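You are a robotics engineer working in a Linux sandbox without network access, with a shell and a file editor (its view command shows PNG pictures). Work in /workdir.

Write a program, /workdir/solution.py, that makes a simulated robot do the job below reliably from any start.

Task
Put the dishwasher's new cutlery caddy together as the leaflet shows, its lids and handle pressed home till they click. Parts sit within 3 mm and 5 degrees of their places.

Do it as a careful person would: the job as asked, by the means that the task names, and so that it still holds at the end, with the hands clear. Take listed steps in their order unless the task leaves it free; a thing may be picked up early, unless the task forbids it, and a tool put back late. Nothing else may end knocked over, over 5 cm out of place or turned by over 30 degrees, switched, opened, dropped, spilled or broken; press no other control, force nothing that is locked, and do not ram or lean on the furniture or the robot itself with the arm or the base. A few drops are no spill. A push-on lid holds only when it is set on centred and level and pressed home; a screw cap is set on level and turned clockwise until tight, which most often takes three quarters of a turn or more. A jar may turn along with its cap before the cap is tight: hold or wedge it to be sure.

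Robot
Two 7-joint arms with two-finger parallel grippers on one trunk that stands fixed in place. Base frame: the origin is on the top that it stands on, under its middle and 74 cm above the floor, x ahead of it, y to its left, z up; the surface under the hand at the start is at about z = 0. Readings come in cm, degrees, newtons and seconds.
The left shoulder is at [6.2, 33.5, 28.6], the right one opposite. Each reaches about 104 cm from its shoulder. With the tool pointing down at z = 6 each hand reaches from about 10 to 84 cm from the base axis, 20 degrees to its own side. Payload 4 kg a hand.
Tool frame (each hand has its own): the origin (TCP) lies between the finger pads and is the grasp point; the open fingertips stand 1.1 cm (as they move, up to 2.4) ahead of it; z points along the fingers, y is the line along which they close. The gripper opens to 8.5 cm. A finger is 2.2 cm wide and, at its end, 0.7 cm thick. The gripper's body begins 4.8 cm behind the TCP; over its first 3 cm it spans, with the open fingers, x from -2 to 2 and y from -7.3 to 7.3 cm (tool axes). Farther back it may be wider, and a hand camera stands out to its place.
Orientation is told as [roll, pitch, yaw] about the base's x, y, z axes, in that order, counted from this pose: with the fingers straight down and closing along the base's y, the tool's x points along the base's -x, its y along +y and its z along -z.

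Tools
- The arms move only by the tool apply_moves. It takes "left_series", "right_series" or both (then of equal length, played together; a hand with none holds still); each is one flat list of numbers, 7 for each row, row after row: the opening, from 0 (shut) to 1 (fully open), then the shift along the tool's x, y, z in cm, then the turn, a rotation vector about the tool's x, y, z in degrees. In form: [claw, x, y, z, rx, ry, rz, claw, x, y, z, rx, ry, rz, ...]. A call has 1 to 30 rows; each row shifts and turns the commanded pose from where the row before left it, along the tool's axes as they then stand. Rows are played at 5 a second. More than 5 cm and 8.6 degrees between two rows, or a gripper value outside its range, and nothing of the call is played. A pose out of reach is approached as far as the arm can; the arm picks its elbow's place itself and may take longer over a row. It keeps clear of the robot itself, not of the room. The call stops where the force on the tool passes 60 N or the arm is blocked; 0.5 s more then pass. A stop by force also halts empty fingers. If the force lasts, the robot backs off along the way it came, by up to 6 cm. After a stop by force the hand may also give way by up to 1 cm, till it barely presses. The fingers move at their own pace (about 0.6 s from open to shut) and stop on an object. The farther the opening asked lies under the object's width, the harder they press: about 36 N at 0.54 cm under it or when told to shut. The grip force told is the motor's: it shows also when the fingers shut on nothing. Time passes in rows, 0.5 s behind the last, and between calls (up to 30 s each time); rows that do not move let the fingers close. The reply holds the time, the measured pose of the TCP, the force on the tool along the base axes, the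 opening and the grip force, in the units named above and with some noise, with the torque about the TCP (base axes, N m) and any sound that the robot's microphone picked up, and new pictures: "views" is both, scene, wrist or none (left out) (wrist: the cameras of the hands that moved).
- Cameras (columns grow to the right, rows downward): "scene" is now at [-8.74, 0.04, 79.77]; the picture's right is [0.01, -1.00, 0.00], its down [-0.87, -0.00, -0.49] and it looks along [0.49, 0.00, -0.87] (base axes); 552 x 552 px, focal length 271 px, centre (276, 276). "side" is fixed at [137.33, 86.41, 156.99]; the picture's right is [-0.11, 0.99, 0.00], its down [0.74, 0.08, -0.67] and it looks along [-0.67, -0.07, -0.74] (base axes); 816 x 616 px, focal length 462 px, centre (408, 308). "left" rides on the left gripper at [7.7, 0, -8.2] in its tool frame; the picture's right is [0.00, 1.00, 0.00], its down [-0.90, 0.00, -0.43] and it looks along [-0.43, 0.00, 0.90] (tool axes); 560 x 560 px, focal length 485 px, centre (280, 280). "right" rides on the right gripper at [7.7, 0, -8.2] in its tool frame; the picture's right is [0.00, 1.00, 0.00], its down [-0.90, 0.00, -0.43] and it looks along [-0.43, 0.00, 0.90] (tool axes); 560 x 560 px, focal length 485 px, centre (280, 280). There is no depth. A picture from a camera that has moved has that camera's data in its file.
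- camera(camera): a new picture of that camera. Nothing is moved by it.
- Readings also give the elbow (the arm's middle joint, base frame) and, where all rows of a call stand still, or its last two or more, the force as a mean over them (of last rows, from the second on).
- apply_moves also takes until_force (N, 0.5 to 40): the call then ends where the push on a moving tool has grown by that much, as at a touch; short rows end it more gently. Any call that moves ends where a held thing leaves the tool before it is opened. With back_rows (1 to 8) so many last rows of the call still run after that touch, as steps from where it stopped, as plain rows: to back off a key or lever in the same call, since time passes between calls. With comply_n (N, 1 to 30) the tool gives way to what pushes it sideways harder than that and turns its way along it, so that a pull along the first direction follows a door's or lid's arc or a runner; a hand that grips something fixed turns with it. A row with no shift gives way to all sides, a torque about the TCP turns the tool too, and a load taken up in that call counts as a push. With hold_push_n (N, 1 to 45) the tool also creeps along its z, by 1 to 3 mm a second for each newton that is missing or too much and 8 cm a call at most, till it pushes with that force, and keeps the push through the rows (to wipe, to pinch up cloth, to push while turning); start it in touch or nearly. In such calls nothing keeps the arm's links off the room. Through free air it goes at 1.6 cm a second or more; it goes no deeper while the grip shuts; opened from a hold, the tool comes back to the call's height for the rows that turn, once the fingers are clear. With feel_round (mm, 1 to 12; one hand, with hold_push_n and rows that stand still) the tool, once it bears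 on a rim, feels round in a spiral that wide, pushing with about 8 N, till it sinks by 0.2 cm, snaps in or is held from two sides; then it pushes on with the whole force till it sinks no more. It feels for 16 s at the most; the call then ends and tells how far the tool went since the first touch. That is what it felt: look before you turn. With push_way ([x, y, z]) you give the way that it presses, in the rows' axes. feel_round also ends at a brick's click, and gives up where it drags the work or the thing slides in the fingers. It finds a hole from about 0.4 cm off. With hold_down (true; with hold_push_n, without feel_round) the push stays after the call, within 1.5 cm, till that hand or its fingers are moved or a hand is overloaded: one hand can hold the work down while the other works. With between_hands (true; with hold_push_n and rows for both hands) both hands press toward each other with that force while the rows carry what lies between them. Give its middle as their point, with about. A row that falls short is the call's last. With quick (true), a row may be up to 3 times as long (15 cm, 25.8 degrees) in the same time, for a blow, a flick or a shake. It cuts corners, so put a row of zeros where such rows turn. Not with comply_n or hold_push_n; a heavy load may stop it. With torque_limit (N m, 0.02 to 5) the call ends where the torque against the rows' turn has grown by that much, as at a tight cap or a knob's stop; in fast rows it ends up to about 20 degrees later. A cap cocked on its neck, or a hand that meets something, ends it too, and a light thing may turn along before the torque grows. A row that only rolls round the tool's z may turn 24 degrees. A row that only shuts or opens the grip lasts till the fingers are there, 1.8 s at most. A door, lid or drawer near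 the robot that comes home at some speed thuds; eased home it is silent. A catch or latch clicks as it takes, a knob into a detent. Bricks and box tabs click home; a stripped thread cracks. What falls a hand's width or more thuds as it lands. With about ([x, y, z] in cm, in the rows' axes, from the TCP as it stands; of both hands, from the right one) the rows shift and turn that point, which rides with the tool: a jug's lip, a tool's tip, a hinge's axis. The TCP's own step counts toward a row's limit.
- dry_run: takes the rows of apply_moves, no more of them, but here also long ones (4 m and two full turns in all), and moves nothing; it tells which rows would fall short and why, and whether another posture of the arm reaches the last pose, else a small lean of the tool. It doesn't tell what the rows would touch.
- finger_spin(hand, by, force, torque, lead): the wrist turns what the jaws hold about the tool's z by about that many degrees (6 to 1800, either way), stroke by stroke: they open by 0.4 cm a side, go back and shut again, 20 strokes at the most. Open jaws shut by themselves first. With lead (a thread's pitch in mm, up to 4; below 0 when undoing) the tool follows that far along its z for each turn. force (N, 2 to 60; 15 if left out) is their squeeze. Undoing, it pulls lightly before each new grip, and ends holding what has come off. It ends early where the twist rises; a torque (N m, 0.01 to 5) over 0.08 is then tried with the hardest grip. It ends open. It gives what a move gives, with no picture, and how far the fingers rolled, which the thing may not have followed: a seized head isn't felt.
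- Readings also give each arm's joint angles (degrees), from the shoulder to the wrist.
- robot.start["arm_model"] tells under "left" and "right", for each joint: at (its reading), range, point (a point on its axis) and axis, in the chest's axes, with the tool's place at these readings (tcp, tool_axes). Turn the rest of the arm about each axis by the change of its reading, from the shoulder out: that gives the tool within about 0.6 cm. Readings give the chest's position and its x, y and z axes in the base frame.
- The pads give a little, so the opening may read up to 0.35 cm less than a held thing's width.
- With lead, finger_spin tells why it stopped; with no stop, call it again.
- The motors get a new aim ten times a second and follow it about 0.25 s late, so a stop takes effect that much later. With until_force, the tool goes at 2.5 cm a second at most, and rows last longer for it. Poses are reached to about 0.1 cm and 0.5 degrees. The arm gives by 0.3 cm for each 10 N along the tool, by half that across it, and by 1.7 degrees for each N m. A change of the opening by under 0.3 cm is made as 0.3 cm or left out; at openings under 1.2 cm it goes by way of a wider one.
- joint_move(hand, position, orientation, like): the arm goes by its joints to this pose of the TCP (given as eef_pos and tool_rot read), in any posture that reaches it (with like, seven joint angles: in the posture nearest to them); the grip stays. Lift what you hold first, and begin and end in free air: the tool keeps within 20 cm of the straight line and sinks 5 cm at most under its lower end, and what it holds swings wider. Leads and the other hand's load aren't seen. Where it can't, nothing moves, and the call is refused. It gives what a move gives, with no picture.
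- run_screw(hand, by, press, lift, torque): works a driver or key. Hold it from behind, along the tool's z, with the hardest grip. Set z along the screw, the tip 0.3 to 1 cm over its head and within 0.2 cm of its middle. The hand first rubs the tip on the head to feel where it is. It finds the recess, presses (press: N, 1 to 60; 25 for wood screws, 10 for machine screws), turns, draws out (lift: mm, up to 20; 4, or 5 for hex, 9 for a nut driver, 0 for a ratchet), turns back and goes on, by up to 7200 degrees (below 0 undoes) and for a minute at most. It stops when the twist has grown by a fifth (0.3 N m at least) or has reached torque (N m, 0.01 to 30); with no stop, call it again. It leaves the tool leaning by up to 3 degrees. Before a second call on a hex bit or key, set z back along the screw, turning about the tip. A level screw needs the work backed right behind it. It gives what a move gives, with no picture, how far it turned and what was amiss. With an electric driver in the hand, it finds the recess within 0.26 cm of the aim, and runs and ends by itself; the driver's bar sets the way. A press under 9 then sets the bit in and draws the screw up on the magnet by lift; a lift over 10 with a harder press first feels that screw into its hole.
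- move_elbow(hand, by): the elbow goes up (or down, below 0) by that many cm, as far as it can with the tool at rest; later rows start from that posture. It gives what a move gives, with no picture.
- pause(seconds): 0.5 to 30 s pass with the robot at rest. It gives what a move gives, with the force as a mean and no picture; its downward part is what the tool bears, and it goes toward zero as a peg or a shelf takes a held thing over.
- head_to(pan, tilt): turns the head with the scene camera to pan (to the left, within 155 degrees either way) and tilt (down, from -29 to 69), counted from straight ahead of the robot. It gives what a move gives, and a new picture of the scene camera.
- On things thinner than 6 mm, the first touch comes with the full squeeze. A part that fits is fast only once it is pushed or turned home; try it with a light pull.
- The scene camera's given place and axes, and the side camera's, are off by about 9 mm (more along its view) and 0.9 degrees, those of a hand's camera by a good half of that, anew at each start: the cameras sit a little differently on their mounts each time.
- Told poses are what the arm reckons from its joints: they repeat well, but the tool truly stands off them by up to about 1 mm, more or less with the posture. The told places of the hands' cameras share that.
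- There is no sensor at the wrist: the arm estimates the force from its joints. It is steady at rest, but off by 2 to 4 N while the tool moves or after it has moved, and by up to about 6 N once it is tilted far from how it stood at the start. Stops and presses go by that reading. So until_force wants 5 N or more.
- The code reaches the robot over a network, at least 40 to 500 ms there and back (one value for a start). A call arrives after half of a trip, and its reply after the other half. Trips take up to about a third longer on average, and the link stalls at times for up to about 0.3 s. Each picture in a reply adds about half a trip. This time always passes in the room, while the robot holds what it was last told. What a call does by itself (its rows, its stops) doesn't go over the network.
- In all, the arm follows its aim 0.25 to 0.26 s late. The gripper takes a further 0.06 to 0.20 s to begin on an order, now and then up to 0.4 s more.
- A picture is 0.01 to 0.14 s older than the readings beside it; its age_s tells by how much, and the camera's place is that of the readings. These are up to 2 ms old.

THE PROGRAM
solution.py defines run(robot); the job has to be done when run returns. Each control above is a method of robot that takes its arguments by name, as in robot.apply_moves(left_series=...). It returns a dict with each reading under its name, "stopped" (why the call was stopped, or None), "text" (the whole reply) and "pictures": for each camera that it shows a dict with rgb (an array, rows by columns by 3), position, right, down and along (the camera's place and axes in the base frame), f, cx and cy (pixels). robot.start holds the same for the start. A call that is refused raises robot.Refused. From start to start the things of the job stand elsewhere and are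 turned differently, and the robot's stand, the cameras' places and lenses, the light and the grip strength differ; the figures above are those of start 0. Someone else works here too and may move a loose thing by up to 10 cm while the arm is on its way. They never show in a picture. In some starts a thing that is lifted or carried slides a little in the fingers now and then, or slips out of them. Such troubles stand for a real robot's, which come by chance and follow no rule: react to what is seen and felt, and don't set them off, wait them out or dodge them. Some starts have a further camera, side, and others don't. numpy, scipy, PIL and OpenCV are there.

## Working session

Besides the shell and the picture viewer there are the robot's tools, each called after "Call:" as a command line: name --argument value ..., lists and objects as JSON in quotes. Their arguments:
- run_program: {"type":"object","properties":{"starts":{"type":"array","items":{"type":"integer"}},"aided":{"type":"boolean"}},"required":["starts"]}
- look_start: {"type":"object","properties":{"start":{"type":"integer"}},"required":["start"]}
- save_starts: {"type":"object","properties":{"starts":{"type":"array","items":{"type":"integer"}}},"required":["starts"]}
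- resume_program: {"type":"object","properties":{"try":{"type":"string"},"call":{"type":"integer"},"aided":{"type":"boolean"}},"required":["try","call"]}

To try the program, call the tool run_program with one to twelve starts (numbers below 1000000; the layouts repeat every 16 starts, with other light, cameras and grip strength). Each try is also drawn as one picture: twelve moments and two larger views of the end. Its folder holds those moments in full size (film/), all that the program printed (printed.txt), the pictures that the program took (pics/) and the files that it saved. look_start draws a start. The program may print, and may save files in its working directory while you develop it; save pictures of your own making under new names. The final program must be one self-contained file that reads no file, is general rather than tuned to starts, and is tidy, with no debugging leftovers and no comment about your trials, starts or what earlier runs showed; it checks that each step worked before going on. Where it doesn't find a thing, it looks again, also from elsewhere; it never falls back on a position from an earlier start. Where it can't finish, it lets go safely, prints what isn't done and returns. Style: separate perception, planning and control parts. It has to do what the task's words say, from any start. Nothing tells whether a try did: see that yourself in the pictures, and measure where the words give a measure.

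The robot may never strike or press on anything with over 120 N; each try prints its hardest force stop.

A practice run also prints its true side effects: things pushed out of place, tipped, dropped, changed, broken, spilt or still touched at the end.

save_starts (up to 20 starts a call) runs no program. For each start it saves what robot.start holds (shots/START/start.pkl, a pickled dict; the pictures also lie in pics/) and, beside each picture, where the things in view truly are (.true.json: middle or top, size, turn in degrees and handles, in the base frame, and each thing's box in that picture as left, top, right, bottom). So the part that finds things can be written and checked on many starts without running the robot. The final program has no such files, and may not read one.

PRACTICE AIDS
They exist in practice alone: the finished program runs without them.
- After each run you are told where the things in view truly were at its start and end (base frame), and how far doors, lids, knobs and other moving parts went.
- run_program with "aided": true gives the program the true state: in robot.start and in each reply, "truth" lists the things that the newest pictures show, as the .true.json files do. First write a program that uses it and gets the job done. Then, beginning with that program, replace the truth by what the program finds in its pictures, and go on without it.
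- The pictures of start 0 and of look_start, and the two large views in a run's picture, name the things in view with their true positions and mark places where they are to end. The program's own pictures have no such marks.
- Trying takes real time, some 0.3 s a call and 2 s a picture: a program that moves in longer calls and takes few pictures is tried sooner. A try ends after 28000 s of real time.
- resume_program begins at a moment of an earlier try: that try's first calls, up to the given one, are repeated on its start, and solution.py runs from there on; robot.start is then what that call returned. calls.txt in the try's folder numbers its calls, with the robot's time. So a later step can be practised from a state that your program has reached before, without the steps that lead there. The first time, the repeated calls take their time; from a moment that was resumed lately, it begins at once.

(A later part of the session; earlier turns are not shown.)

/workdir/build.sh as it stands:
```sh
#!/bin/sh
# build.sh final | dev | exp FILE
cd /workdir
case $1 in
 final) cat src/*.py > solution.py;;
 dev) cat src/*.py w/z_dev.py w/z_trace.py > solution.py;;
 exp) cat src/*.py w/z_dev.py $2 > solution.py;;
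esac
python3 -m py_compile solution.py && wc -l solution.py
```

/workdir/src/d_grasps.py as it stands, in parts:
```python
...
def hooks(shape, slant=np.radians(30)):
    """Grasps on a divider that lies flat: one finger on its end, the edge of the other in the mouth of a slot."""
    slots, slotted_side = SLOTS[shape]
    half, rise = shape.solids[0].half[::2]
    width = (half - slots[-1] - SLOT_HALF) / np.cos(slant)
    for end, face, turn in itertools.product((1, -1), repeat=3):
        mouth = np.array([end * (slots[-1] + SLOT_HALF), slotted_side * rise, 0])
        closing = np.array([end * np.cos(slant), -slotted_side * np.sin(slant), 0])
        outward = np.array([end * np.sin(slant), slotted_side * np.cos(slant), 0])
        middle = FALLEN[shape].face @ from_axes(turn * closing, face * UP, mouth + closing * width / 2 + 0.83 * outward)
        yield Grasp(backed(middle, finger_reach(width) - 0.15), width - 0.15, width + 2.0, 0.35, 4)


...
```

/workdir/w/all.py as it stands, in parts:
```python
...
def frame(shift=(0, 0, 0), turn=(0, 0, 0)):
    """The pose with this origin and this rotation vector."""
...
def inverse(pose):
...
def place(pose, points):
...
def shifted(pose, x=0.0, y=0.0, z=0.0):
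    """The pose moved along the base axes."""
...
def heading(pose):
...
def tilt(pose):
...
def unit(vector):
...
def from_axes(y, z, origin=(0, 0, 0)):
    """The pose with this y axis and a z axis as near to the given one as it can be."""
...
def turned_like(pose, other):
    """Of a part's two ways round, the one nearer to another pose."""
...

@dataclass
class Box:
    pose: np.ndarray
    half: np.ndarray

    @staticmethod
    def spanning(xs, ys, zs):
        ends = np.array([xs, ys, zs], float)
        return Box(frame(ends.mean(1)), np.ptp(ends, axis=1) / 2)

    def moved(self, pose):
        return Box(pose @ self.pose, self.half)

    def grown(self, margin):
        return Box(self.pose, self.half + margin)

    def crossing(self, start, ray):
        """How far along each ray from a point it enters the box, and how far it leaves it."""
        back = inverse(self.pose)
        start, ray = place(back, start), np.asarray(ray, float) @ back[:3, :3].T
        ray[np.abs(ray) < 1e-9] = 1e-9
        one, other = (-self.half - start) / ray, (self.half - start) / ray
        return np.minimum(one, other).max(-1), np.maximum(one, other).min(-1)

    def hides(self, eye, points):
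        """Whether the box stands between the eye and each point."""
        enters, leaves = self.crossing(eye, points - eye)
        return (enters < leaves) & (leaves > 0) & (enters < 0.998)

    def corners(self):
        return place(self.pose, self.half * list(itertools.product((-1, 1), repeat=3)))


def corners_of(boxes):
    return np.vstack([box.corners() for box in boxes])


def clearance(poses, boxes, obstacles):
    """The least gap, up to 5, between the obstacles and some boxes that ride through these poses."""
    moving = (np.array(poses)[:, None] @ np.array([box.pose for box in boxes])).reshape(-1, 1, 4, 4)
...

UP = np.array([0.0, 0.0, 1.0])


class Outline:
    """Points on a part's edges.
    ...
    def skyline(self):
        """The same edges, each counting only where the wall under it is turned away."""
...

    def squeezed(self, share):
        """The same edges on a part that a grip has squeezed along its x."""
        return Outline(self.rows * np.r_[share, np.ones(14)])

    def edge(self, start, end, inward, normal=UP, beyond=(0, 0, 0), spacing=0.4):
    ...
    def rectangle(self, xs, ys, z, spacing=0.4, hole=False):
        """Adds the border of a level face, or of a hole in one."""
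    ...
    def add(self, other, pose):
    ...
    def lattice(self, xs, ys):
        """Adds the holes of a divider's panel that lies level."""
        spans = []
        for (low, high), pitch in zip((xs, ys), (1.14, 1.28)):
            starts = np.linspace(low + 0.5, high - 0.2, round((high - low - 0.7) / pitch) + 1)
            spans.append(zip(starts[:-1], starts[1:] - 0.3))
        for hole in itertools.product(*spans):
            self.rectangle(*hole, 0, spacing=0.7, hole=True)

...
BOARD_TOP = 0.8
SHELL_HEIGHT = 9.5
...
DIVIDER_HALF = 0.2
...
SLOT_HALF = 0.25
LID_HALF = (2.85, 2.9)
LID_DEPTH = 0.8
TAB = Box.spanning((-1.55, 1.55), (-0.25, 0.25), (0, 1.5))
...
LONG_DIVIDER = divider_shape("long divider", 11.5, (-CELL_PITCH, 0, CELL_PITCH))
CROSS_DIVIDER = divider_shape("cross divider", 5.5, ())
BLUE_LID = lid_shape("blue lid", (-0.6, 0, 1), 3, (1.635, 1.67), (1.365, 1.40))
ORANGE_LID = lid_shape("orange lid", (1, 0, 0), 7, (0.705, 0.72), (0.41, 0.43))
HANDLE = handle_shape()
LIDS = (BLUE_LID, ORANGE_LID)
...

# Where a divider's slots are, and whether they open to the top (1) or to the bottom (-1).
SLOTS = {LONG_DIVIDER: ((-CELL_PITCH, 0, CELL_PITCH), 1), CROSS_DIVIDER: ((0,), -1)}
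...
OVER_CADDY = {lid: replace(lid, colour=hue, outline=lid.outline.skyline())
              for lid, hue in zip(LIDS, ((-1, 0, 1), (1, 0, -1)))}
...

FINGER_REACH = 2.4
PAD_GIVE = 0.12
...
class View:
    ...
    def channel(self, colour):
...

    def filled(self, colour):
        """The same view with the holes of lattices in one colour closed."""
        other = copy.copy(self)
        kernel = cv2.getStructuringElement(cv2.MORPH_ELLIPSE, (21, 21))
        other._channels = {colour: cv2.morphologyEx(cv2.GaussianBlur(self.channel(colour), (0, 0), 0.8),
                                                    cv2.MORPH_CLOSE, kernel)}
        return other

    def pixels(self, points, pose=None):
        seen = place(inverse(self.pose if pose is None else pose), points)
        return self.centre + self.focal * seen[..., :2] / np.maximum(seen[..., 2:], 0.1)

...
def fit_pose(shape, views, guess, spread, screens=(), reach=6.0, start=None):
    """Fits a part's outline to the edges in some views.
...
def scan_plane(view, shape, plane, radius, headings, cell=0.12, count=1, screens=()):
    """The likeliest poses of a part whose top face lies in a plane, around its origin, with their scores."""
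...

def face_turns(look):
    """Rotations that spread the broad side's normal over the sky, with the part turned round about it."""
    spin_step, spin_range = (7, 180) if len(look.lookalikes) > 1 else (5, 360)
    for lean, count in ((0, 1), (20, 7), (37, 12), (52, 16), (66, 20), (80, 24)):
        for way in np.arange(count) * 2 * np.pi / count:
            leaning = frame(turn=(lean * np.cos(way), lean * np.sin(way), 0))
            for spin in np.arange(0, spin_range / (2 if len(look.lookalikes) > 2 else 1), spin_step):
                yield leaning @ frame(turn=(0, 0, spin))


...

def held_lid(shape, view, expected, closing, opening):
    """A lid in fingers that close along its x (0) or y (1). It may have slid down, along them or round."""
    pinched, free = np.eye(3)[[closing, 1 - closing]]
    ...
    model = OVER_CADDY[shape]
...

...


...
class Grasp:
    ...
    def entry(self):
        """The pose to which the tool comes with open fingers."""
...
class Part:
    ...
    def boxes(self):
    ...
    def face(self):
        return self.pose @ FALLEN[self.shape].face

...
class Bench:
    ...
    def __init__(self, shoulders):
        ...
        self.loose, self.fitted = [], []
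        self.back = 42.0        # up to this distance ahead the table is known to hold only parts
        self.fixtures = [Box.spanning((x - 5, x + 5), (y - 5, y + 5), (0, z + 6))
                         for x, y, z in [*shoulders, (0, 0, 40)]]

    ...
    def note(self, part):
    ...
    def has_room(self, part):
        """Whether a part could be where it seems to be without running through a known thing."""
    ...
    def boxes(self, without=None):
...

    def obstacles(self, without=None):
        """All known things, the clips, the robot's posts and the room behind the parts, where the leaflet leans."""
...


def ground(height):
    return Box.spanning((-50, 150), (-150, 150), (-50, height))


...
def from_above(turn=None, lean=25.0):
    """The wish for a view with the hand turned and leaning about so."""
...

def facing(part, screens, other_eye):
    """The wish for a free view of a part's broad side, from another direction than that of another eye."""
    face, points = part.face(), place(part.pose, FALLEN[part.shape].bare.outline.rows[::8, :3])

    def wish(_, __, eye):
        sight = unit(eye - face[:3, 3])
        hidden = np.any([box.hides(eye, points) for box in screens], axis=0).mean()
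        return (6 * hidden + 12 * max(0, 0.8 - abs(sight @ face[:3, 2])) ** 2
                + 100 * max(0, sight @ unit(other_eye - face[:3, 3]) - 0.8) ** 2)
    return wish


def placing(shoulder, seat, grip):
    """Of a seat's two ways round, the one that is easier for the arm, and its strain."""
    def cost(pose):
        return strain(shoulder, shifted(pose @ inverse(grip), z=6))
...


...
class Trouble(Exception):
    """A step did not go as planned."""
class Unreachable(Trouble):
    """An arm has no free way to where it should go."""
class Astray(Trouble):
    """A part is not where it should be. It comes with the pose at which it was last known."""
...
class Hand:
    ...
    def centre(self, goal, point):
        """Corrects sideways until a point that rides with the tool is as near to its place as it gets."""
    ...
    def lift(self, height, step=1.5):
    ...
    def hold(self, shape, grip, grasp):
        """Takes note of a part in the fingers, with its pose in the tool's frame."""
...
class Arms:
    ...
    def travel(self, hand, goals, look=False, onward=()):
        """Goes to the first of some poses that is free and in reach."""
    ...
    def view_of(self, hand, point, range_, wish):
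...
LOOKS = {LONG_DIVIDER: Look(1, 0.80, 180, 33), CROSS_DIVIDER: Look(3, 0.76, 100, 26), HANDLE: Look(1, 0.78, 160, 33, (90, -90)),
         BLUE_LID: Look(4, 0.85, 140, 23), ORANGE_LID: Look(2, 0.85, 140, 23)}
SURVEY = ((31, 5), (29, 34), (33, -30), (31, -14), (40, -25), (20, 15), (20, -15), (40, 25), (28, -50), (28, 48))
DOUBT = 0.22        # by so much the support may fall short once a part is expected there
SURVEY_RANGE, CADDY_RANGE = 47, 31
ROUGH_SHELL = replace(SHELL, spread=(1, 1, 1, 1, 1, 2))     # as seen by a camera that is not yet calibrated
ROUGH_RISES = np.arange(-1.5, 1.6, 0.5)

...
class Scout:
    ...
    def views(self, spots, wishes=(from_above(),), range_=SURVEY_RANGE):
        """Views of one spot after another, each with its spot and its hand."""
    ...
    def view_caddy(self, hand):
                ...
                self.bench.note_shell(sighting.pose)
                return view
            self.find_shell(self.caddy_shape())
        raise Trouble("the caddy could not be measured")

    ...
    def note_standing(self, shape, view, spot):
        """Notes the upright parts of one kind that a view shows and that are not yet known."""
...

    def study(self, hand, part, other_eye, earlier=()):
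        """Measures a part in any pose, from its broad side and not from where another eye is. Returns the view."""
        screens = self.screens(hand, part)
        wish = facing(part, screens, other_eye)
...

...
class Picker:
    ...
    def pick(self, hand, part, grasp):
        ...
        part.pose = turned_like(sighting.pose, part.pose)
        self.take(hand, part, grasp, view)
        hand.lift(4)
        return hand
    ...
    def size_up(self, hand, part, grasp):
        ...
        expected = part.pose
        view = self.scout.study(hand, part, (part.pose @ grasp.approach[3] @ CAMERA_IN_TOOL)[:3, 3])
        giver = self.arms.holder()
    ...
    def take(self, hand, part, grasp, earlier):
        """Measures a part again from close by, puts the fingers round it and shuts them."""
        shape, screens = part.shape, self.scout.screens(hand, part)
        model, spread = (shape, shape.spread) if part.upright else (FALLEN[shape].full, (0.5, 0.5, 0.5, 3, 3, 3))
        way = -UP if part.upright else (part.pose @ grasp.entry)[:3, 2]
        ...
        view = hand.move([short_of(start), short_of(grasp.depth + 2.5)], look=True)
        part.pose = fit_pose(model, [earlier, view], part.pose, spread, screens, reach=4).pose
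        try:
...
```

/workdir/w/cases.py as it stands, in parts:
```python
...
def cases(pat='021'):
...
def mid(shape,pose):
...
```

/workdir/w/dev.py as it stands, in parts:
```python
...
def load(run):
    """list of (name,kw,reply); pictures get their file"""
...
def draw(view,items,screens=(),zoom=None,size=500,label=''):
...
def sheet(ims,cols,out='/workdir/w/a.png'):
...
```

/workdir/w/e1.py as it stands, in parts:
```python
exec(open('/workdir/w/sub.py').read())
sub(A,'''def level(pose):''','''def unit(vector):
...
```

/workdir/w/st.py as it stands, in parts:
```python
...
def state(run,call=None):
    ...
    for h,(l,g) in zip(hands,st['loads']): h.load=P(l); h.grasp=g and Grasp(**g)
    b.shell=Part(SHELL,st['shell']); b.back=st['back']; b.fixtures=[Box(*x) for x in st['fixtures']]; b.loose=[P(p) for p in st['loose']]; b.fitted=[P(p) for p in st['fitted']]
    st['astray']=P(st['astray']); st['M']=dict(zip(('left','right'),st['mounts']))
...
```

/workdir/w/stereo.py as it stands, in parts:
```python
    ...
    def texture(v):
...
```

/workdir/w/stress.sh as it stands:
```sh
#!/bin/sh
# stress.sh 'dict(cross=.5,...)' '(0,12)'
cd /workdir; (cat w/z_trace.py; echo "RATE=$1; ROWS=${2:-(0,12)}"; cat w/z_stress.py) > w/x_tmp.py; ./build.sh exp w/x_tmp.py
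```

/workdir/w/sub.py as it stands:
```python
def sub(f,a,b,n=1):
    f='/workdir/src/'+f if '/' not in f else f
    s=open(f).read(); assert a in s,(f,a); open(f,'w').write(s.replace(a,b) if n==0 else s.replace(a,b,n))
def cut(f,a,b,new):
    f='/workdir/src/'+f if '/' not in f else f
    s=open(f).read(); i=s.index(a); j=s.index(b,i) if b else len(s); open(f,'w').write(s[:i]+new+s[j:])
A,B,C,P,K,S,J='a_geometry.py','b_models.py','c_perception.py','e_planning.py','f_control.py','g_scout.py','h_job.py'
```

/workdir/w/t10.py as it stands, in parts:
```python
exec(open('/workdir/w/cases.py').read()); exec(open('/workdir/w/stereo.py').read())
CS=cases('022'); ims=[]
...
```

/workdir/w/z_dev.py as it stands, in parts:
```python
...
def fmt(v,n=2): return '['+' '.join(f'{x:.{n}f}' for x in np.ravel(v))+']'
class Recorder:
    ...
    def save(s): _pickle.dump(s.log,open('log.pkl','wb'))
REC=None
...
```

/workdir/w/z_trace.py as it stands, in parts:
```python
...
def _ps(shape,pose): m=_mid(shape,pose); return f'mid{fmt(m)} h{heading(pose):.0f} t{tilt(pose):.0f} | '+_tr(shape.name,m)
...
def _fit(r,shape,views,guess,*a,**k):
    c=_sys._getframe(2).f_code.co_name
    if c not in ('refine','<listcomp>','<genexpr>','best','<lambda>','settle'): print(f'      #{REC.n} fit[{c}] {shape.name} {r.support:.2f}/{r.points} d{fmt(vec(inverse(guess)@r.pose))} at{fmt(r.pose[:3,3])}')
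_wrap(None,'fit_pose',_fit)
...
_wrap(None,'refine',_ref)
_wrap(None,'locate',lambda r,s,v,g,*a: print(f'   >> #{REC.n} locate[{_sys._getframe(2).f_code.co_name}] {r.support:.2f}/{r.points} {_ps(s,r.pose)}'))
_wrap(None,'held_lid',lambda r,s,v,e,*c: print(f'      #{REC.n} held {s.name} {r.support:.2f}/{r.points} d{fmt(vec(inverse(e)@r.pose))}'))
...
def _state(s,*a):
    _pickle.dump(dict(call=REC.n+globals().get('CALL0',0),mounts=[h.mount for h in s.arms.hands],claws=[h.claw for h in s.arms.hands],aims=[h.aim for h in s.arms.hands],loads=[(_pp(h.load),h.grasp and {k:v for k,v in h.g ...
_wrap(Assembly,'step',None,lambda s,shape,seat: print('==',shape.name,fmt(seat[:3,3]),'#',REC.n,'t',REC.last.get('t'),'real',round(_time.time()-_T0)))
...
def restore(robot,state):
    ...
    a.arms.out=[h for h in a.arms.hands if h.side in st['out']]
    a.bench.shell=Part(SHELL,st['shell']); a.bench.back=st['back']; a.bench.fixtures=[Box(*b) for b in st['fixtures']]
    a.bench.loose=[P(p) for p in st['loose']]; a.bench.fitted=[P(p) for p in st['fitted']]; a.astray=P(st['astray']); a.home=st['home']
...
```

View /workdir/w/a.png

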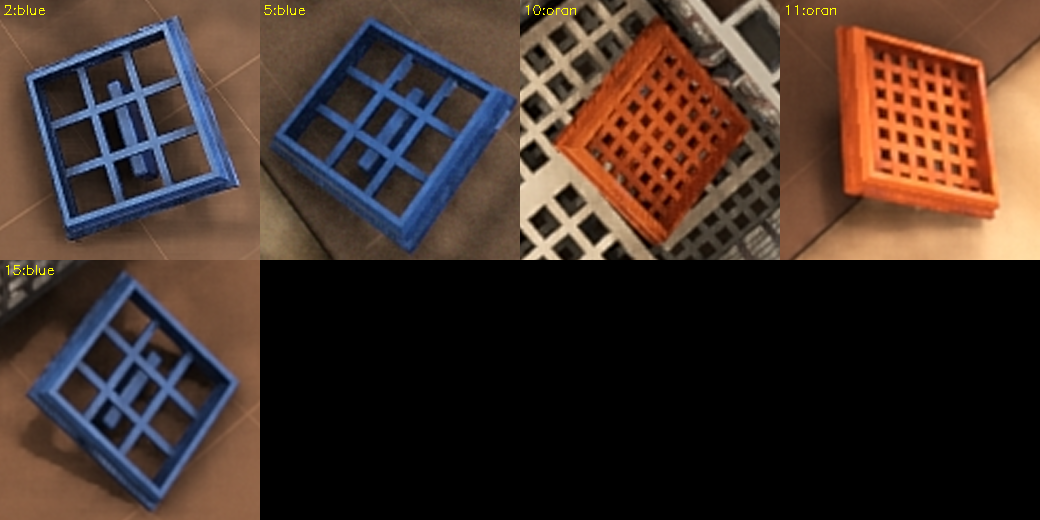

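```bash
cd /workdir; export OMP_NUM_THREADS=1 OPENBLAS_NUM_THREADS=1; cp -r src w/src_ctx5; python3 - <<'E'
exec(open('w/sub.py').read())
sub(A,'''    def corners(self):''','''    def contains(self, points):
        return (np.abs(place(inverse(self.pose), points)) < self.half).all(-1)

    def corners(self):''')
sub(B,'''    def squeezed(self''','''    def through(self, thickness):
        """The silhouette, from any side, of a plate that has this outline on its top."""
        top, plate = self.skyline(), Outline()
        top.add(Outline(np.hstack([self.rows[:, :6], -self.rows[:, 9:12], -self.rows[:, 6:9], self.rows[:, 9:12]])), frame())
        plate.add(top, frame())
        plate.add(top, frame((0, 0, -thickness)) @ np.diag([1, 1, -1, 1]))
        return plate

    def squeezed(self''')
cut(B,'@dataclass\nclass Fallen','FINGER_REACH =','''@dataclass
class Fallen:
    """How a part looks when it may lie any way round."""
    model: Shape        # its silhouette with all holes, and its solids in detail
    pattern: Shape      # its broad side alone
    sides: list         # the poses in the part's frame at which such a side may be what is seen


def fallen_divider(shape):
    slots, slotted_side = SLOTS[shape]
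    half, rise = shape.solids[0].half[::2]
    side = Outline()
    side.rectangle((-half, half), (-rise, rise), 0)
    side.lattice((-half, half), sorted((0, -slotted_side * rise)))
    ends = [-half] + [slot + d for slot in slots for d in (-SLOT_HALF, SLOT_HALF)] + [half]
    for xs in zip(ends[::2], ends[1::2]):
        side.lattice(xs, sorted((0, slotted_side * rise)))
    for x, inward in zip(ends[1:-1], itertools.cycle((-1, 1))):
        side.edge((x, 0, 0), (x, slotted_side * rise, 0), (inward, 0, 0))
    face, whole = frame((0, -DIVIDER_HALF, -rise), (90, 0, 0)), Outline()
    whole.add(side.through(2 * DIVIDER_HALF), face)
    return Fallen(replace(shape, outline=whole), replace(shape, outline=side), [face, face @ frame(turn=(0, 0, 180))])


def fallen_lid(shape, plate=0.25):
    skirt = [Box.spanning(np.multiply(xs, s), np.multiply(ys, s), (-LID_DEPTH, -plate - 0.05))
             for s in (1, -1) for xs, ys in (((2.4, 2.65), (-2.7, 2.7)), ((-2.65, 2.65), (2.45, 2.7)))]
    grid = Box.spanning((-LID_HALF[0], LID_HALF[0]), (-LID_HALF[1], LID_HALF[1]), (-plate, 0))
    pattern = replace(shape, colour=OVER_CADDY[shape].colour)
    model = replace(pattern, outline=shape.outline.through(plate), solids=[grid, TAB, *skirt], screens=shape.screens + skirt)
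    return Fallen(model, pattern, [side @ frame(turn=(0, 0, turn)) for turn in (0, 90)
                                   for side in (frame(), frame((0, 0, -0.4), (180, 0, 0)))])


FALLEN = {LONG_DIVIDER: fallen_divider(LONG_DIVIDER), CROSS_DIVIDER: fallen_divider(CROSS_DIVIDER),
          BLUE_LID: fallen_lid(BLUE_LID), ORANGE_LID: fallen_lid(ORANGE_LID),
          HANDLE: Fallen(HANDLE, HANDLE, [frame((0, 0, -3), (90, 0, 0))])}

''')
cut(C,'    def filled(self','    def pixels(self','')
cut(C,'def face_turns','def held_lid','''def texture(view):
    """A picture's fine detail, at about the same strength everywhere."""
    light = np.log(view.rgb + 12)
    detail = cv2.GaussianBlur(light, (0, 0), 0.8) - cv2.GaussianBlur(light, (0, 0), 3)
    return detail / (np.sqrt(cv2.GaussianBlur((detail ** 2).sum(-1), (0, 0), 2.5))[..., None] + 0.03)


def surface_points(views, range_):
    """Points on what the first view shows, from the depths at which views from close beside it agree with it."""
    first, textures = views[0], [texture(view) for view in views]
    lens = np.array([[first.focal, 0, first.centre[0]], [0, first.focal, first.centre[1]], [0, 0, 1]])
    nearness = np.arange(0.75 / range_, 1.8 / range_, 0.15 / first.focal)
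    costs = []
    for near in nearness:
        differences = []
        for view, detail in zip(views[1:], textures[1:]):
            step = inverse(view.pose) @ first.pose
            warp = lens @ (step[:3, :3] + np.outer(step[:3, 3], (0, 0, near))) @ np.linalg.inv(lens)
            moved = cv2.warpPerspective(detail, warp, detail.shape[1::-1], flags=cv2.INTER_LINEAR | cv2.WARP_INVERSE_MAP)
            differences.append(np.minimum(cv2.transform(cv2.absdiff(moved, textures[0]), np.ones((1, 3))), 1))
        costs.append(cv2.GaussianBlur(np.mean(differences, 0), (0, 0), 2)[::3, ::3].copy())
    costs = np.array(costs)
    best = costs.argmin(0).clip(1, len(costs) - 2)
    before, least, after = (np.take_along_axis(costs, best[None] + k, 0)[0] for k in (-1, 0, 1))
    between_steps = np.clip((before - after) / np.maximum(2 * (before + after - 2 * least), 1e-6), -1, 1)
    depth = 1 / np.interp(best + between_steps, np.arange(len(costs)), nearness)
    rival = np.where(np.abs(np.arange(len(costs))[:, None, None] - best) > 4, costs, np.inf).min(0)
    rows, columns = 3 * np.indices(best.shape)
    rays = np.stack([columns, rows, np.ones_like(rows)], -1) @ np.linalg.inv(lens).T
    return place(first.pose, (rays * depth[..., None])[least < 0.8 * rival])


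def inside_any(boxes, points, margin):
    return np.any([box.grown(margin).contains(points) for box in boxes], axis=0)


def main_axes(points):
    """The frame in the middle of some points whose x runs along them and whose z stands out of them."""
    axes = np.linalg.eigh(np.cov(points.T))[1]
    return from_axes(axes[:, 1], axes[:, 0], points.mean(0))


def clusters(points, half, count):
    """The frames of the boxes of this size that hold the most points and have the fewest just outside."""
    for _ in range(count):
        found = []
        for seed in points[::max(1, len(points) // 60)]:
            held = np.linalg.norm(points - seed, axis=1) < 1.2 + 1.5 * half[2]
            for share in (0.3, 0.6, 1, 1):
                if held.sum() < 20:
                    break
                pose = main_axes(points[held])
                held = Box(pose, np.maximum(share * half, half[2])).contains(points)
            else:
                around = Box(pose, half + (0, 1, 0.8)).contains(points)
                found.append((2 * held.sum() - around.sum(), pose, around))
        if not found:
            return
        _, pose, around = max(found, key=lambda entry: entry[0])
        yield pose, place(inverse(pose), points[around])
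        points = points[~around]


def plate_poses(shape, view, points, screens):
    """Rough poses of a divider or lid, from flat patches among some points and the pattern of its holes."""
    look, eye = FALLEN[shape], view.pose[:3, 3]
    half = look.pattern.length / 2
    headings = np.arange(0, 90 if shape in LIDS else 180, 0.75 * look.pattern.heading_step)
    scans = []
    for plane, _ in clusters(points, np.array([half, half, 0.25]), 6):
        facing = plane[:3, 2] @ unit(eye - plane[:3, 3])
        if abs(facing) > 0.3:
            plane = plane @ frame(turn=(180 * (facing < 0), 0, 0))
            scans += scan_plane(view, look.pattern, plane, 0.7 * half + 1, headings, 0.12, 2, screens)
    return [pose @ inverse(side) for _, pose in sorted(scans, key=lambda scan: -scan[0])[:3] for side in look.sides]


def handle_poses(points):
    """Rough poses of the handle, from long thin clusters among some points."""
    half = HANDLE.solids[0].half[0]
    for line, own in clusters(points, np.array([1.4 * half, 0.9, 0.9]), 4):
        first, last = np.percentile(own[:, 0], (1, 99))
        if last - first > 0.6 * half:
            for along in {round(first + half), round(last - half)}:
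                for roll in range(0, 360, 20):
                    yield line @ frame((along, 0, 0), (roll, 0, 0)) @ inverse(HANDLE.solids[0].pose)


def locate(shape, views, points, guess, screens):
    """A part in any pose, from some views and from points on the surfaces that no known thing accounts for."""
    model = FALLEN[shape].model

    def fit(some, start, reach):
        return fit_pose(model, some, start, (1, 1, 1, 8, 8, 8), screens, reach)

    def best_first(fits):
        counts = np.array([inside_any(model.solids, place(inverse(fit.pose), points), 0.25).sum() for fit in fits])
        merits = np.array([fit.support for fit in fits]) * (counts + 30) / (counts.max() + 30)
        return [replace(fits[i], points=counts[i]) for i in np.argsort(-merits)]

    starts = handle_poses(points) if shape is HANDLE else plate_poses(shape, views[0], points, screens)
    fits = best_first([fit(views[::2], start, 10 if shape is HANDLE else 4) for start in [guess, *starts]])
    best = best_first([fit(views, sighting.pose, 4) for sighting in fits[:4]])[0]
    return replace(best, pose=turned_like(best.pose, guess))


''')
E
cat > w/t8.py <<'E'
exec(open('/workdir/w/cases.py').read())
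cv2.setNumThreads(1)
from multiprocessing import Pool
CS=[c for c in cases('022') if (len(sys.argv)<2 or any(a in c['id'] for a in sys.argv[1:])) and (c['true']['tilt']>5 or c['true']['centre'][2]>3)]
def job(i):
    c=CS[i]; s=c['lost'].shape; b=c['bench']; scr=[x.grown(.1) for x in b.boxes()]; o=f"{c['id']:8s}t{c['true']['tilt']:<4}"; t0=time.time(); ims=[]
    known=b.boxes()+b.fixtures+[Box.spanning((-5.9,5.9),(-11.9,11.9),(-9.5,-9.2)).moved(b.shell.pose)]
    for k in (0,5):
        V=c['views'][k:k+5]; f=f"/tmp/pts_{c['id']}_{k}.npy"
        if not os.path.exists(f): np.save(f,surface_points(V,44))
        P=np.load(f); P=P[(P[:,2]>.25)&(abs(P[:,2]-.8)>.2)&~inside_any(known,P,.55)]
        r=locate(s,V,P,c['lost'].pose,scr)
        o+=f" | {r.support:.2f}/{r.points:<4} of {len(P):<5} e{np.linalg.norm(mid(s,r.pose)-c['true']['centre']):4.1f} t{tilt(r.pose):3.0f} h{heading(r.pose):4.0f}"
        ims.append(draw(V[0],[(FALLEN[s].model,r.pose)],scr,size=300,label=c['id']))
    return o+' y%d %ds'%(c['true']['yaw'],time.time()-t0),ims
I=[]
with Pool(2) as p:
    for o,ims in p.imap(job,range(len(CS))): print(o,flush=True); I+=ims
sheet(I,4)
E
time python3 w/t8.py
```

```text
10:long t90   | 0.79/2967 of 9160  e 0.1 t 90 h -88 | 0.78/2215 of 6864  e 0.1 t 90 h -88 y92 18s
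10:hand t147  | 0.54/496  of 7422  e13.2 t109 h -89 | 0.63/577  of 10819 e24.1 t 33 h -90 y-90 29s
10:oran t146  | 0.32/381  of 8071  e16.4 t  4 h-170 | 0.31/468  of 6464  e15.4 t  0 h 101 y3 9s
11:cros t111  | 0.92/1568 of 5573  e 0.2 t112 h  14 | 0.89/694  of 5995  e 0.2 t110 h  14 y94 9s
11:blue t0    | 0.32/298  of 4998  e21.5 t 65 h  83 | 0.82/510  of 5519  e 0.2 t  1 h   2 y-88 7s
11:oran t152  | 0.15/315  of 5965  e35.1 t122 h 126 | 0.34/301  of 5784  e18.7 t178 h -89 y-131 7s
11:hand t0    | 0.37/796  of 10031 e 0.6 t  3 h  73 | 0.52/802  of 8349  e 0.4 t  4 h  74 y73 38s
12:long t32   | 0.18/258  of 6117  e 7.9 t121 h  90 | 0.36/2228 of 6567  e20.9 t 29 h  90 y-90 24s
12:hand t0    | 0.82/1118 of 9450  e 0.1 t  1 h -89 | 0.41/390  of 7057  e 6.3 t 91 h -88 y-89 30s
13:cros t90   | 0.92/1699 of 7221  e 0.1 t 90 h   1 | 0.85/1060 of 5264  e 0.1 t 89 h   1 y0 13s
14:cros t65   | 0.82/1411 of 6936  e 0.0 t 64 h   0 | 0.83/784  of 6484  e 0.2 t 64 h   1 y-87 9s
14:oran t14   | 0.93/775  of 7670  e 0.1 t 15 h  28 | 0.84/536  of 7244  e 0.2 t 14 h  28 y-61 7s
14:hand t0    | 0.39/795  of 9315  e 1.0 t 11 h -90 | 0.53/757  of 8455  e 0.3 t  1 h -90 y-90 29s
15:cros t75   | 0.87/500  of 3680  e 0.3 t 75 h  29 | 0.80/629  of 3714  e 0.4 t 76 h  30 y112 9s
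15:blue t152  | 0.35/376  of 6184  e26.8 t 66 h  83 | 0.43/274  of 8520  e26.8 t 63 h -41 y-76 7s
15:hand t0    | 0.73/872  of 7893  e 0.5 t  7 h -91 | 0.86/948  of 6770  e 0.1 t  0 h -91 y-91 26s
16:long t90   | 0.78/2974 of 8609  e 0.1 t 89 h  93 | 0.77/1903 of 5931  e 0.2 t 90 h  93 y-87 19s
16:hand t72   | 0.81/1095 of 10740 e 0.2 t 71 h -90 | 0.63/707  of 9872  e18.9 t 26 h -87 y-90 30s
real	3m1.562s
user	5m27.039s
sys	0m2.390s
```

```bash
cd /workdir; export OMP_NUM_THREADS=1 OPENBLAS_NUM_THREADS=1; python3 - <<'E'
exec(open('w/sub.py').read())
sub(B,'''    sides: list         # the poses in the part's frame at which such a side may be what is seen
''','''    sides: list         # the poses in the part's frame at which such a side may be what is seen
    tint: tuple = (-1, 0, 1.7)      # weights of red, green and blue that sum to more than zero on it
''')
sub(B,"def fallen_lid(shape, plate=0.25):","def fallen_lid(shape, tint, plate=0.25):")
sub(B,"frame((0, 0, -0.4), (180, 0, 0)))])","frame((0, 0, -0.4), (180, 0, 0)))], tint)")
sub(B,"fallen_lid(BLUE_LID)","fallen_lid(BLUE_LID, (-1.15, 0, 1))")
sub(B,"fallen_lid(ORANGE_LID)","fallen_lid(ORANGE_LID, (1, 0, -2))")
sub(C,'def plate_poses','''def leaning_sheet(points):
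    """The slab under the leaflet's face if some points show it: a broad plane that leans away from the robot."""
    for plane, own in clusters(points, np.array([25, 25, 0.3]), 1):
        normal = plane[:3, 2] * np.sign(plane[2, 2])
        if len(own) > 200 and own[:, 1].std() > 1.5 and normal[0] < -0.75 and normal[2] > 0.4:
            return Box.spanning((-40, 40), (-40, 40), (-10, 0)).moved(from_axes(plane[:3, 1], normal, plane[:3, 3]))
    return None


def tinted(shape, view, points):
    """Those points that have about a part's colour."""
    tint = cv2.GaussianBlur(view.channel(FALLEN[shape].tint), (0, 0), 1)
    return points[ndimage.map_coordinates(tint, view.pixels(points).T[::-1], order=1, mode="nearest") > 0]


def plate_poses''')
sub('w/t8.py',"        r=locate","""        sh=leaning_sheet(P[P[:,0]>b.back+.55*P[:,2]]); o+=' L' if sh else ' -'
        if sh: P=P[~inside_any([sh],P,.3)]
        P=tinted(s,V[0],P)
        r=locate""")
sub('w/t8.py',"size=300","size=220"); sub('w/t8.py',"sheet(I,4)","sheet(I,6)")
E
time python3 w/t8.py hand oran blue 12:long
```

```text
10:hand t147  L | 0.70/337  of 2641  e 0.2 t152 h -90 L | 0.43/852  of 4316  e16.2 t 39 h -90 y-90 31s
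10:oran t146  L | 0.84/298  of 1742  e 0.1 t146 h 102 L | 0.71/120  of 1920  e 0.3 t148 h 103 y3 3s
11:blue t0    L | 0.89/343  of 372   e 0.1 t  1 h   2 L | 0.82/461  of 462   e 0.2 t  1 h   2 y-88 3s
11:oran t152  L | 0.66/283  of 2560  e 0.7 t153 h -41 L | 0.77/572  of 1581  e 0.2 t154 h -42 y-131 4s
11:hand t0    L | 0.38/795  of 2810  e 0.5 t  3 h  73 L | 0.52/798  of 1955  e 0.4 t  4 h  74 y73 20s
12:long t32   L | 0.26/145  of 713   e10.0 t  1 h  90 L | 0.60/947  of 1632  e 0.2 t 33 h  90 y-90 14s
12:hand t0    L | 0.82/982  of 1824  e 0.1 t  1 h -89 L | 0.50/319  of 1683  e 0.7 t  3 h -88 y-89 33s
14:oran t14   L | 0.93/741  of 768   e 0.1 t 15 h  28 L | 0.84/534  of 548   e 0.2 t 14 h  28 y-61 3s
14:hand t0    L | 0.39/795  of 2986  e 1.0 t 11 h -90 L | 0.53/757  of 3535  e 0.3 t  1 h -90 y-90 24s
15:blue t152  L | 0.82/258  of 306   e 0.1 t152 h  13 L | 0.91/382  of 390   e 0.2 t152 h  14 y-76 2s
15:hand t0    L | 0.76/627  of 880   e 0.0 t  1 h -91 L | 0.86/657  of 1594  e 0.1 t  0 h -91 y-91 26s
16:hand t72   L | 0.81/915  of 4125  e 0.2 t 71 h -90 L | 0.68/636  of 4304  e 0.2 t 72 h -90 y-90 36s
real	1m57.645s
user	3m28.320s
sys	0m1.219s
```

View /workdir/w/a.png

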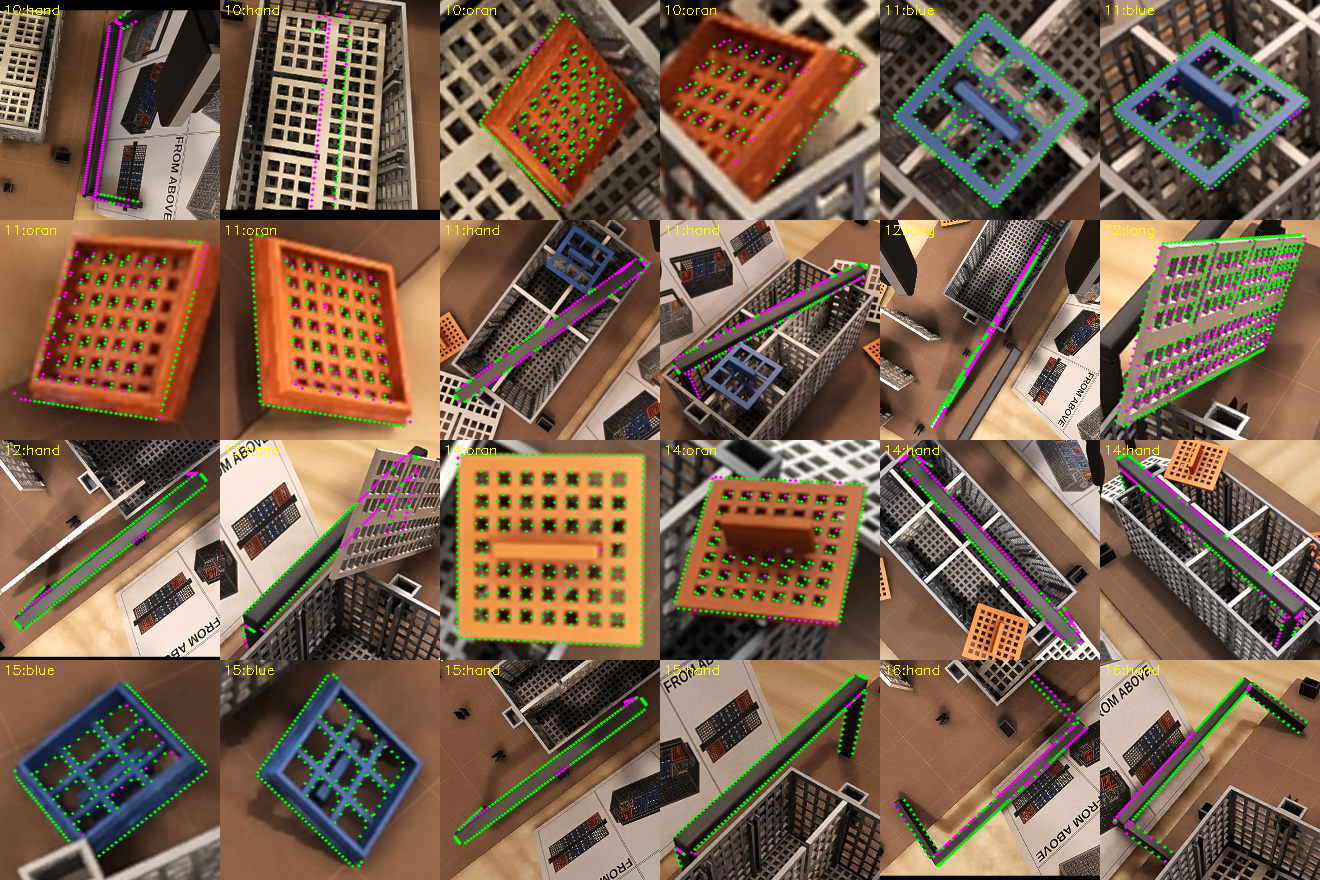

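```bash
cd /workdir; export OMP_NUM_THREADS=1 OPENBLAS_NUM_THREADS=1; python3 - <<'E'
exec(open('w/sub.py').read()); D='d_grasps.py'
sub(B,'''    tint: tuple = (-1''','''    pitch: tuple        # of its holes: by so much a fit may be off
    support: float = 0.55           # what a sighting needs to count
    tint: tuple = (-1''')
sub(B,"[face, face @ frame(turn=(0, 0, 180))])","[face, face @ frame(turn=(0, 0, 180))],\n                  LATTICE_PITCH)")
sub(B,"zip((xs, ys), (1.14, 1.28))","zip((xs, ys), LATTICE_PITCH)")
sub(B,"UP = np.array([0.0, 0.0, 1.0])\n","UP = np.array([0.0, 0.0, 1.0])\nLATTICE_PITCH = (1.14, 1.28)\n")
sub(B,"def fallen_lid(shape, tint, plate=0.25):","def fallen_lid(shape, pitch, tint, plate=0.25):")
sub(B,"(180, 0, 0)))], tint)","(180, 0, 0)))], (pitch, pitch), tint=tint)")
sub(B,"fallen_lid(BLUE_LID, (","fallen_lid(BLUE_LID, 1.65, (")
sub(B,"fallen_lid(ORANGE_LID, (","fallen_lid(ORANGE_LID, 0.71, (")
sub(B,"(90, 0, 0))])}","(90, 0, 0))], (1.5, 0.5), support=0.35)}")
cut(C,"def locate(","def held_lid",'''def locate(shape, views, points, guess, screens):
    """A part in any pose, from some views and from points that no known thing accounts for; None if it isn't there."""
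    look, reach = FALLEN[shape], 10 if shape is HANDLE else 4

    def fits(some, starts):
        """The poses that these starts lead to, best first: by the edges that they meet and the points that they hold."""
        found = [fit_pose(look.model, some, start, (1, 1, 1, 8, 8, 8), screens, reach) for start in starts]
        held = np.array([inside_any(look.model.solids, place(inverse(fit.pose), points), 0.25).sum() for fit in found])
        merits = np.array([fit.support for fit in found]) * (held + 30)
        return [replace(found[i], points=held[i]) for i in np.argsort(-merits)]

    rough = handle_poses(points) if shape is HANDLE else plate_poses(shape, views[0], points, screens)
    best = fits(views, [fit.pose for fit in fits(views[::2], [guess, *rough])[:4]])[0]
    hops = [look.sides[0][:3, :2] @ np.multiply(hop, look.pitch) for hop in itertools.product((0, 1, -1), repeat=2)]
    best = fits(views, [best.pose @ frame(hop) for hop in hops])[0]
    return replace(best, pose=turned_like(best.pose, guess)) if best.support > look.support and best.points > 60 else None


''')
sub(D,"middle = FALLEN[shape].face @ from_axes(","middle = frame((0, 0, -rise), (90, 0, 0)) @ from_axes(")
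sub(P,"FALLEN[self.shape].face","FALLEN[self.shape].sides[0]")
cut(P,"def facing(","def placing",'''def facing(part, screens, other_eye):
    """The wish for a free view down on a part's broad side, from another direction than that of another eye."""
    face, rows = part.face(), FALLEN[part.shape].model.outline.rows
    points = place(part.pose, rows[::len(rows) // 40, :3])

    def wish(_, __, eye):
        sight = unit(eye - face[:3, 3])
        hidden = np.any([box.hides(eye, points) for box in screens], axis=0).mean()
        square_on = sight @ face[:3, 2]
        return (6 * hidden + 12 * max(0, 0.8 - abs(square_on)) ** 2 + (part.shape in LIDS and square_on < 0)
                + 100 * max(0, sight @ unit(other_eye - face[:3, 3]) - 0.8) ** 2) if sight[2] > 0.55 else np.inf
    return wish


''')
sub(P,'''        self.back = 42.0        # up to this distance ahead the table is known to hold only parts
''','''        self.back = 42.0        # up to this distance ahead the table is known to hold only parts
        self.leaflet = None     # the slab under its face, once that has been seen
''')
cut(P,"    def obstacles(self, without","def ground(",'''    def behind(self):
        """The room behind the parts, where the leaflet leans."""
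        return self.leaflet or Box.spanning((0, 30), (-90, 90), (-20, 31)).moved(frame((self.back, 0, 0), (0, 30, 0)))

    def obstacles(self, without=None):
        """All known things, with the clips and the robot's posts."""
        return self.boxes(without) + self.fixtures + [self.behind()]

    def unexplained(self, points, known):
        """Those points that lie neither on the table, the board or the leaflet nor on some known boxes."""
        if not self.leaflet:
            self.leaflet = leaning_sheet(points[self.behind().contains(points)])
        points = points[(points[:, 2] > 0.25) & (np.abs(points[:, 2] - BOARD_TOP) > 0.2)]
        points = points[~inside_any([*known, *self.fixtures, SHELL_FLOOR.moved(self.shell.pose)], points, 0.45)]
        return points[~inside_any([self.leaflet], points, 0.3)] if self.leaflet else points


''')
sub(B,"# Where a divider's slots","SHELL_FLOOR = Box.spanning((-5.9, 5.9), (-11.9, 11.9), (-SHELL_HEIGHT, 0.3 - SHELL_HEIGHT))\n\n# Where a divider's slots")
cut(C,"def leaning_sheet","def tinted",'''def leaning_sheet(points, height=27.0):
    """The slab under the leaflet's face if some points show it: a broad plane that leans away from the robot."""
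    for plane, own in clusters(points, np.array([25, 25, 0.3]), 1):
        normal = plane[:3, 2] * np.sign(plane[2, 2])
        if len(own) > 600 and own[:, 1].std() > 3 and normal[0] < -0.75 and normal[2] > 0.4:
            face = from_axes(unit(np.cross(normal, UP)), normal, plane[:3, 3])
            return Box.spanning((np.array([0, height]) - face[2, 3]) / face[2, 0], (-90, 90), (-20, 0)).moved(face)
    return None


''')
cut(S,"    def study(","ZZZ" and None,'''    def sight(self, hand, view, range_, part, earlier=()):
        """Adds views from close beside a first one, and looks in them for a part in any pose. Returns it with the views."""
        start, views, screens = hand.aim, [view], self.screens(hand, part)
        for shift in SIDESTEPS:
            with contextlib.suppress(Unreachable):
                views.append(self.arms.travel(hand, [shifted(start, *view.pose[:3, :2] @ shift)], look=True))
        if len(views) < 4:
            raise Unreachable(f"the {hand.side} hand has no room to look round")
        points = tinted(part.shape, view, self.bench.unexplained(surface_points(views, range_), screens))
        return locate(part.shape, [*views, *earlier], points, part.pose, screens), views

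    def study(self, hand, part, other_eye, earlier=()):
        """Measures a part in any pose, from its broad side and not from where another eye is. Returns the views."""
        range_ = LOOKS[part.shape].range_ + 4
        view = self.arms.view_of(hand, part.face()[:3, 3], range_, facing(part, self.screens(hand, part), other_eye))
        sighting, views = self.sight(hand, view, range_, part, earlier)
        if not sighting:
            raise Astray(part, "is not where it seemed to be")
        part.pose = sighting.pose
        return views

    def hunt(self, lost):
        """Finds a part that has fallen or been moved: from several sides round where it last was, then everywhere."""
        shape, round_about = lost.shape, (from_above(), from_above(90, -5), from_above(-90, -5), from_above(0, -5))
        known = len(self.bench.loose)
        for spot, hand, view in itertools.chain(self.views([lost.pose[:2, 3]], round_about), self.views(SURVEY)):
            self.note_standing(shape, view, spot)
            if len(self.bench.loose) > known:
                return self.bench.loose[-1]
            with contextlib.suppress(Astray, Unreachable):
                sighting, views = self.sight(hand, view, SURVEY_RANGE, lost)
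                if sighting:
                    part = Part(shape, sighting.pose, upright=False)
                    self.study(hand, part, view.pose[:3, 3], views[:2])
                    if self.bench.has_room(part):
                        self.bench.note(part)
                        return part
        raise Trouble(f"the {shape.name} was not found")
''')
sub(S,"SURVEY_RANGE, CADDY_RANGE = 47, 31\n","SURVEY_RANGE, CADDY_RANGE = 47, 31\nSIDESTEPS = ((0, 4), (4, 0), (-1, -2.6), (-2.6, -1))     # of the camera, across its view, to tell depth\n")
sub(J,"self.take(hand, part, grasp, view)\n        hand.lift(4)","self.take(hand, part, grasp, [view])\n        hand.lift(4)")
sub(J,"view = self.scout.study(hand, part, (part","views = self.scout.study(hand, part, (part")
sub(J,"            raise\n        return view\n","            raise\n        return views[:2]\n")
sub(J,"Returns the view.\"\"\"\n        expected","Returns some views.\"\"\"\n        expected")
sub(J,"FALLEN[shape].full","FALLEN[shape].model")
sub(J,"fit_pose(model, [earlier, view]","fit_pose(model, [*earlier, view]")
sub('w/z_trace.py',"""lambda r,s,v,g,*a: print(f'   >> #{REC.n} locate[{_sys._getframe(2).f_code.co_name}] {r.support:.2f}/{r.points} {_ps(s,r.pose)}'))""","""lambda r,s,v,p,*a: print(f'   >> #{REC.n} locate[{_sys._getframe(3).f_code.co_name}] of {len(p)} '+(f'{r.support:.2f}/{r.points} {_ps(s,r.pose)}' if r else 'none')))""")
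sub('w/z_trace.py',"'<lambda>','settle')","'<lambda>','fits')")
sub('w/z_trace.py',"back=s.bench.back,","back=s.bench.back,leaflet=s.bench.leaflet and (s.bench.leaflet.pose,s.bench.leaflet.half),")
sub('w/z_trace.py',"a.bench.back=st['back'];","a.bench.back=st['back']; a.bench.leaflet=st.get('leaflet') and Box(*st['leaflet']);")
sub('w/st.py',"b.back=st['back'];","b.back=st['back']; b.leaflet=st.get('leaflet') and Box(*st['leaflet']);")
cut('w/t8.py',"        P=np.load(f)","        ims.append",'''        b.leaflet=None; P=tinted(s,V[0],b.unexplained(np.load(f),scr)); o+=f" | L{fmt(b.leaflet.corners()[:,0].min(),1) if b.leaflet else '-'}"
        r=locate(s,V,P,c['lost'].pose,scr)
        if not r: o+=' none'; continue
        o+=f" {r.support:.2f}/{r.points:<4} of {len(P):<5} e{np.linalg.norm(mid(s,r.pose)-c['true']['centre']):4.1f} t{tilt(r.pose):3.0f} h{heading(r.pose):4.0f}"
''')
E
grep -n "\.face\b\|\.bare\|\.full\|lookalikes" src/*.py | grep -v "face()"; cat w/z_stress.py; time python3 w/t8.py
```

```text
src/c_perception.py:160:    best = np.full((len(ticks) - 2 * size,) * 2, -1.0)
# drops on purpose, for development: RATE[kind] = chance per first carry
_rng=np.random.default_rng(); _ST={'left':None,'step':-1}
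def _arm(r,s,h,p,g):
    n=len(s.bench.fitted)
    if _ST['step']!=n and _rng.random()<RATE.get(p.shape.name.split()[-1] if 'lid' in p.shape.name else p.shape.name.split()[0],0): _ST['left']=int(_rng.integers(*ROWS)); _ST['step']=n
_wrap(Picker,'pick',_arm)
_play0=Hand._play
def _play(self,rows,picture=False,**o):
    if self.load and _ST['left'] is not None and not o:
        k=min(_ST['left'],len(rows)-1,26); _ST['left']=None
        ser=[]
        for i,row in enumerate(rows[:k+2]):
            ser+=[(self.grasp.width+.9)/8.5 if i>=k-1 else 0,*map(float,row)]; self.aim=self.aim@frame(row[:3],row[3:])
        print('   >> STRESS drop at row',k,'of',len(rows),fmt(self.aim[:3,3],0))
        self.robot.apply_moves(**{self.side+'_series':ser})
        return _play0(self,self._rows([self.aim],1))
    return _play0(self,rows,picture,**o)
Hand._play=_play
10:long t90   | L[50.0] 0.79/2765 of 3160  e 0.1 t 90 h -88 | L[50.1] 0.78/2041 of 2233  e 0.1 t 90 h -88 y92 10s
10:hand t147  | L[50.4] 0.70/324  of 2610  e 0.2 t149 h -90 | L[50.3] 0.60/561  of 4337  e24.0 t 37 h -90 y-90 28s
10:oran t146  | L[49.1] 0.84/298  of 1748  e 0.1 t146 h 102 | L[50.4] 0.70/120  of 1921  e 0.3 t148 h 103 y3 5s
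11:cros t111  | L[49.2] 0.92/1258 of 1421  e 0.2 t112 h  14 | L- 0.89/544  of 3078  e 0.2 t110 h  14 y94 6s
11:blue t0    | L- 0.89/343  of 409   e 0.1 t  1 h   2 | L[49.5] 0.82/461  of 462   e 0.2 t  1 h   2 y-88 4s
11:oran t152  | L[47.5] 0.78/403  of 2564  e 0.1 t154 h -41 | L[49.3] 0.77/573  of 1582  e 0.2 t154 h -42 y-131 5s
11:hand t0    | L[48.9] 0.38/797  of 2849  e 0.5 t  2 h  73 | L[49.4] 0.52/792  of 1986  e 0.3 t  3 h  74 y73 23s
12:long t32   | L[49.3] none | L[48.6] 0.60/947  of 1571  e 0.2 t 33 h  90 y-90 14s
12:hand t0    | L[48.8] 0.82/982  of 1833  e 0.1 t  1 h -89 | L[49.5] 0.56/357  of 1677  e 0.2 t  2 h -90 y-89 29s
13:cros t90   | L[49.1] 0.92/1645 of 1895  e 0.1 t 90 h   1 | L[49.2] 0.85/1042 of 1289  e 0.1 t 89 h   1 y0 5s
14:cros t65   | L[49.8] 0.82/1430 of 2843  e 0.0 t 64 h   0 | L[50.2] 0.83/797  of 2676  e 0.2 t 64 h   1 y-87 8s
14:oran t14   | L[50.3] 0.93/741  of 767   e 0.1 t 15 h  28 | L[50.4] 0.84/534  of 548   e 0.2 t 14 h  28 y-61 4s
14:hand t0    | L[50.0] 0.39/792  of 3113  e 1.0 t 11 h -90 | L[49.8] 0.54/759  of 3544  e 0.2 t  1 h -90 y-90 25s
15:cros t75   | L- 0.87/420  of 2585  e 0.3 t 75 h  29 | L[47.4] 0.80/538  of 892   e 0.4 t 76 h  30 y112 6s
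15:blue t152  | L[47.2] 0.64/187  of 304   e 0.2 t141 h  13 | L[47.9] 0.91/382  of 390   e 0.2 t152 h  14 y-76 4s
15:hand t0    | L[47.3] 0.76/627  of 1023  e 0.0 t  1 h -91 | L[47.3] 0.86/657  of 1608  e 0.1 t  0 h -91 y-91 23s
16:long t90   | L[49.2] 0.78/2950 of 3222  e 0.1 t 89 h  93 | L[49.4] 0.77/1898 of 2461  e 0.2 t 90 h  93 y-87 18s
16:hand t72   | L[49.2] 0.81/914  of 4109  e 0.2 t 71 h -90 | L[49.4] 0.68/636  of 4293  e 0.2 t 72 h -90 y-90 34s
real	2m28.719s
user	4m20.576s
sys	0m0.923s
```

```bash
cd /workdir; w/stress.sh 'dict(cross=.45,long=.5,lid=.25,handle=.7)' '(2,14)'
```

```text
2100 solution.py
```

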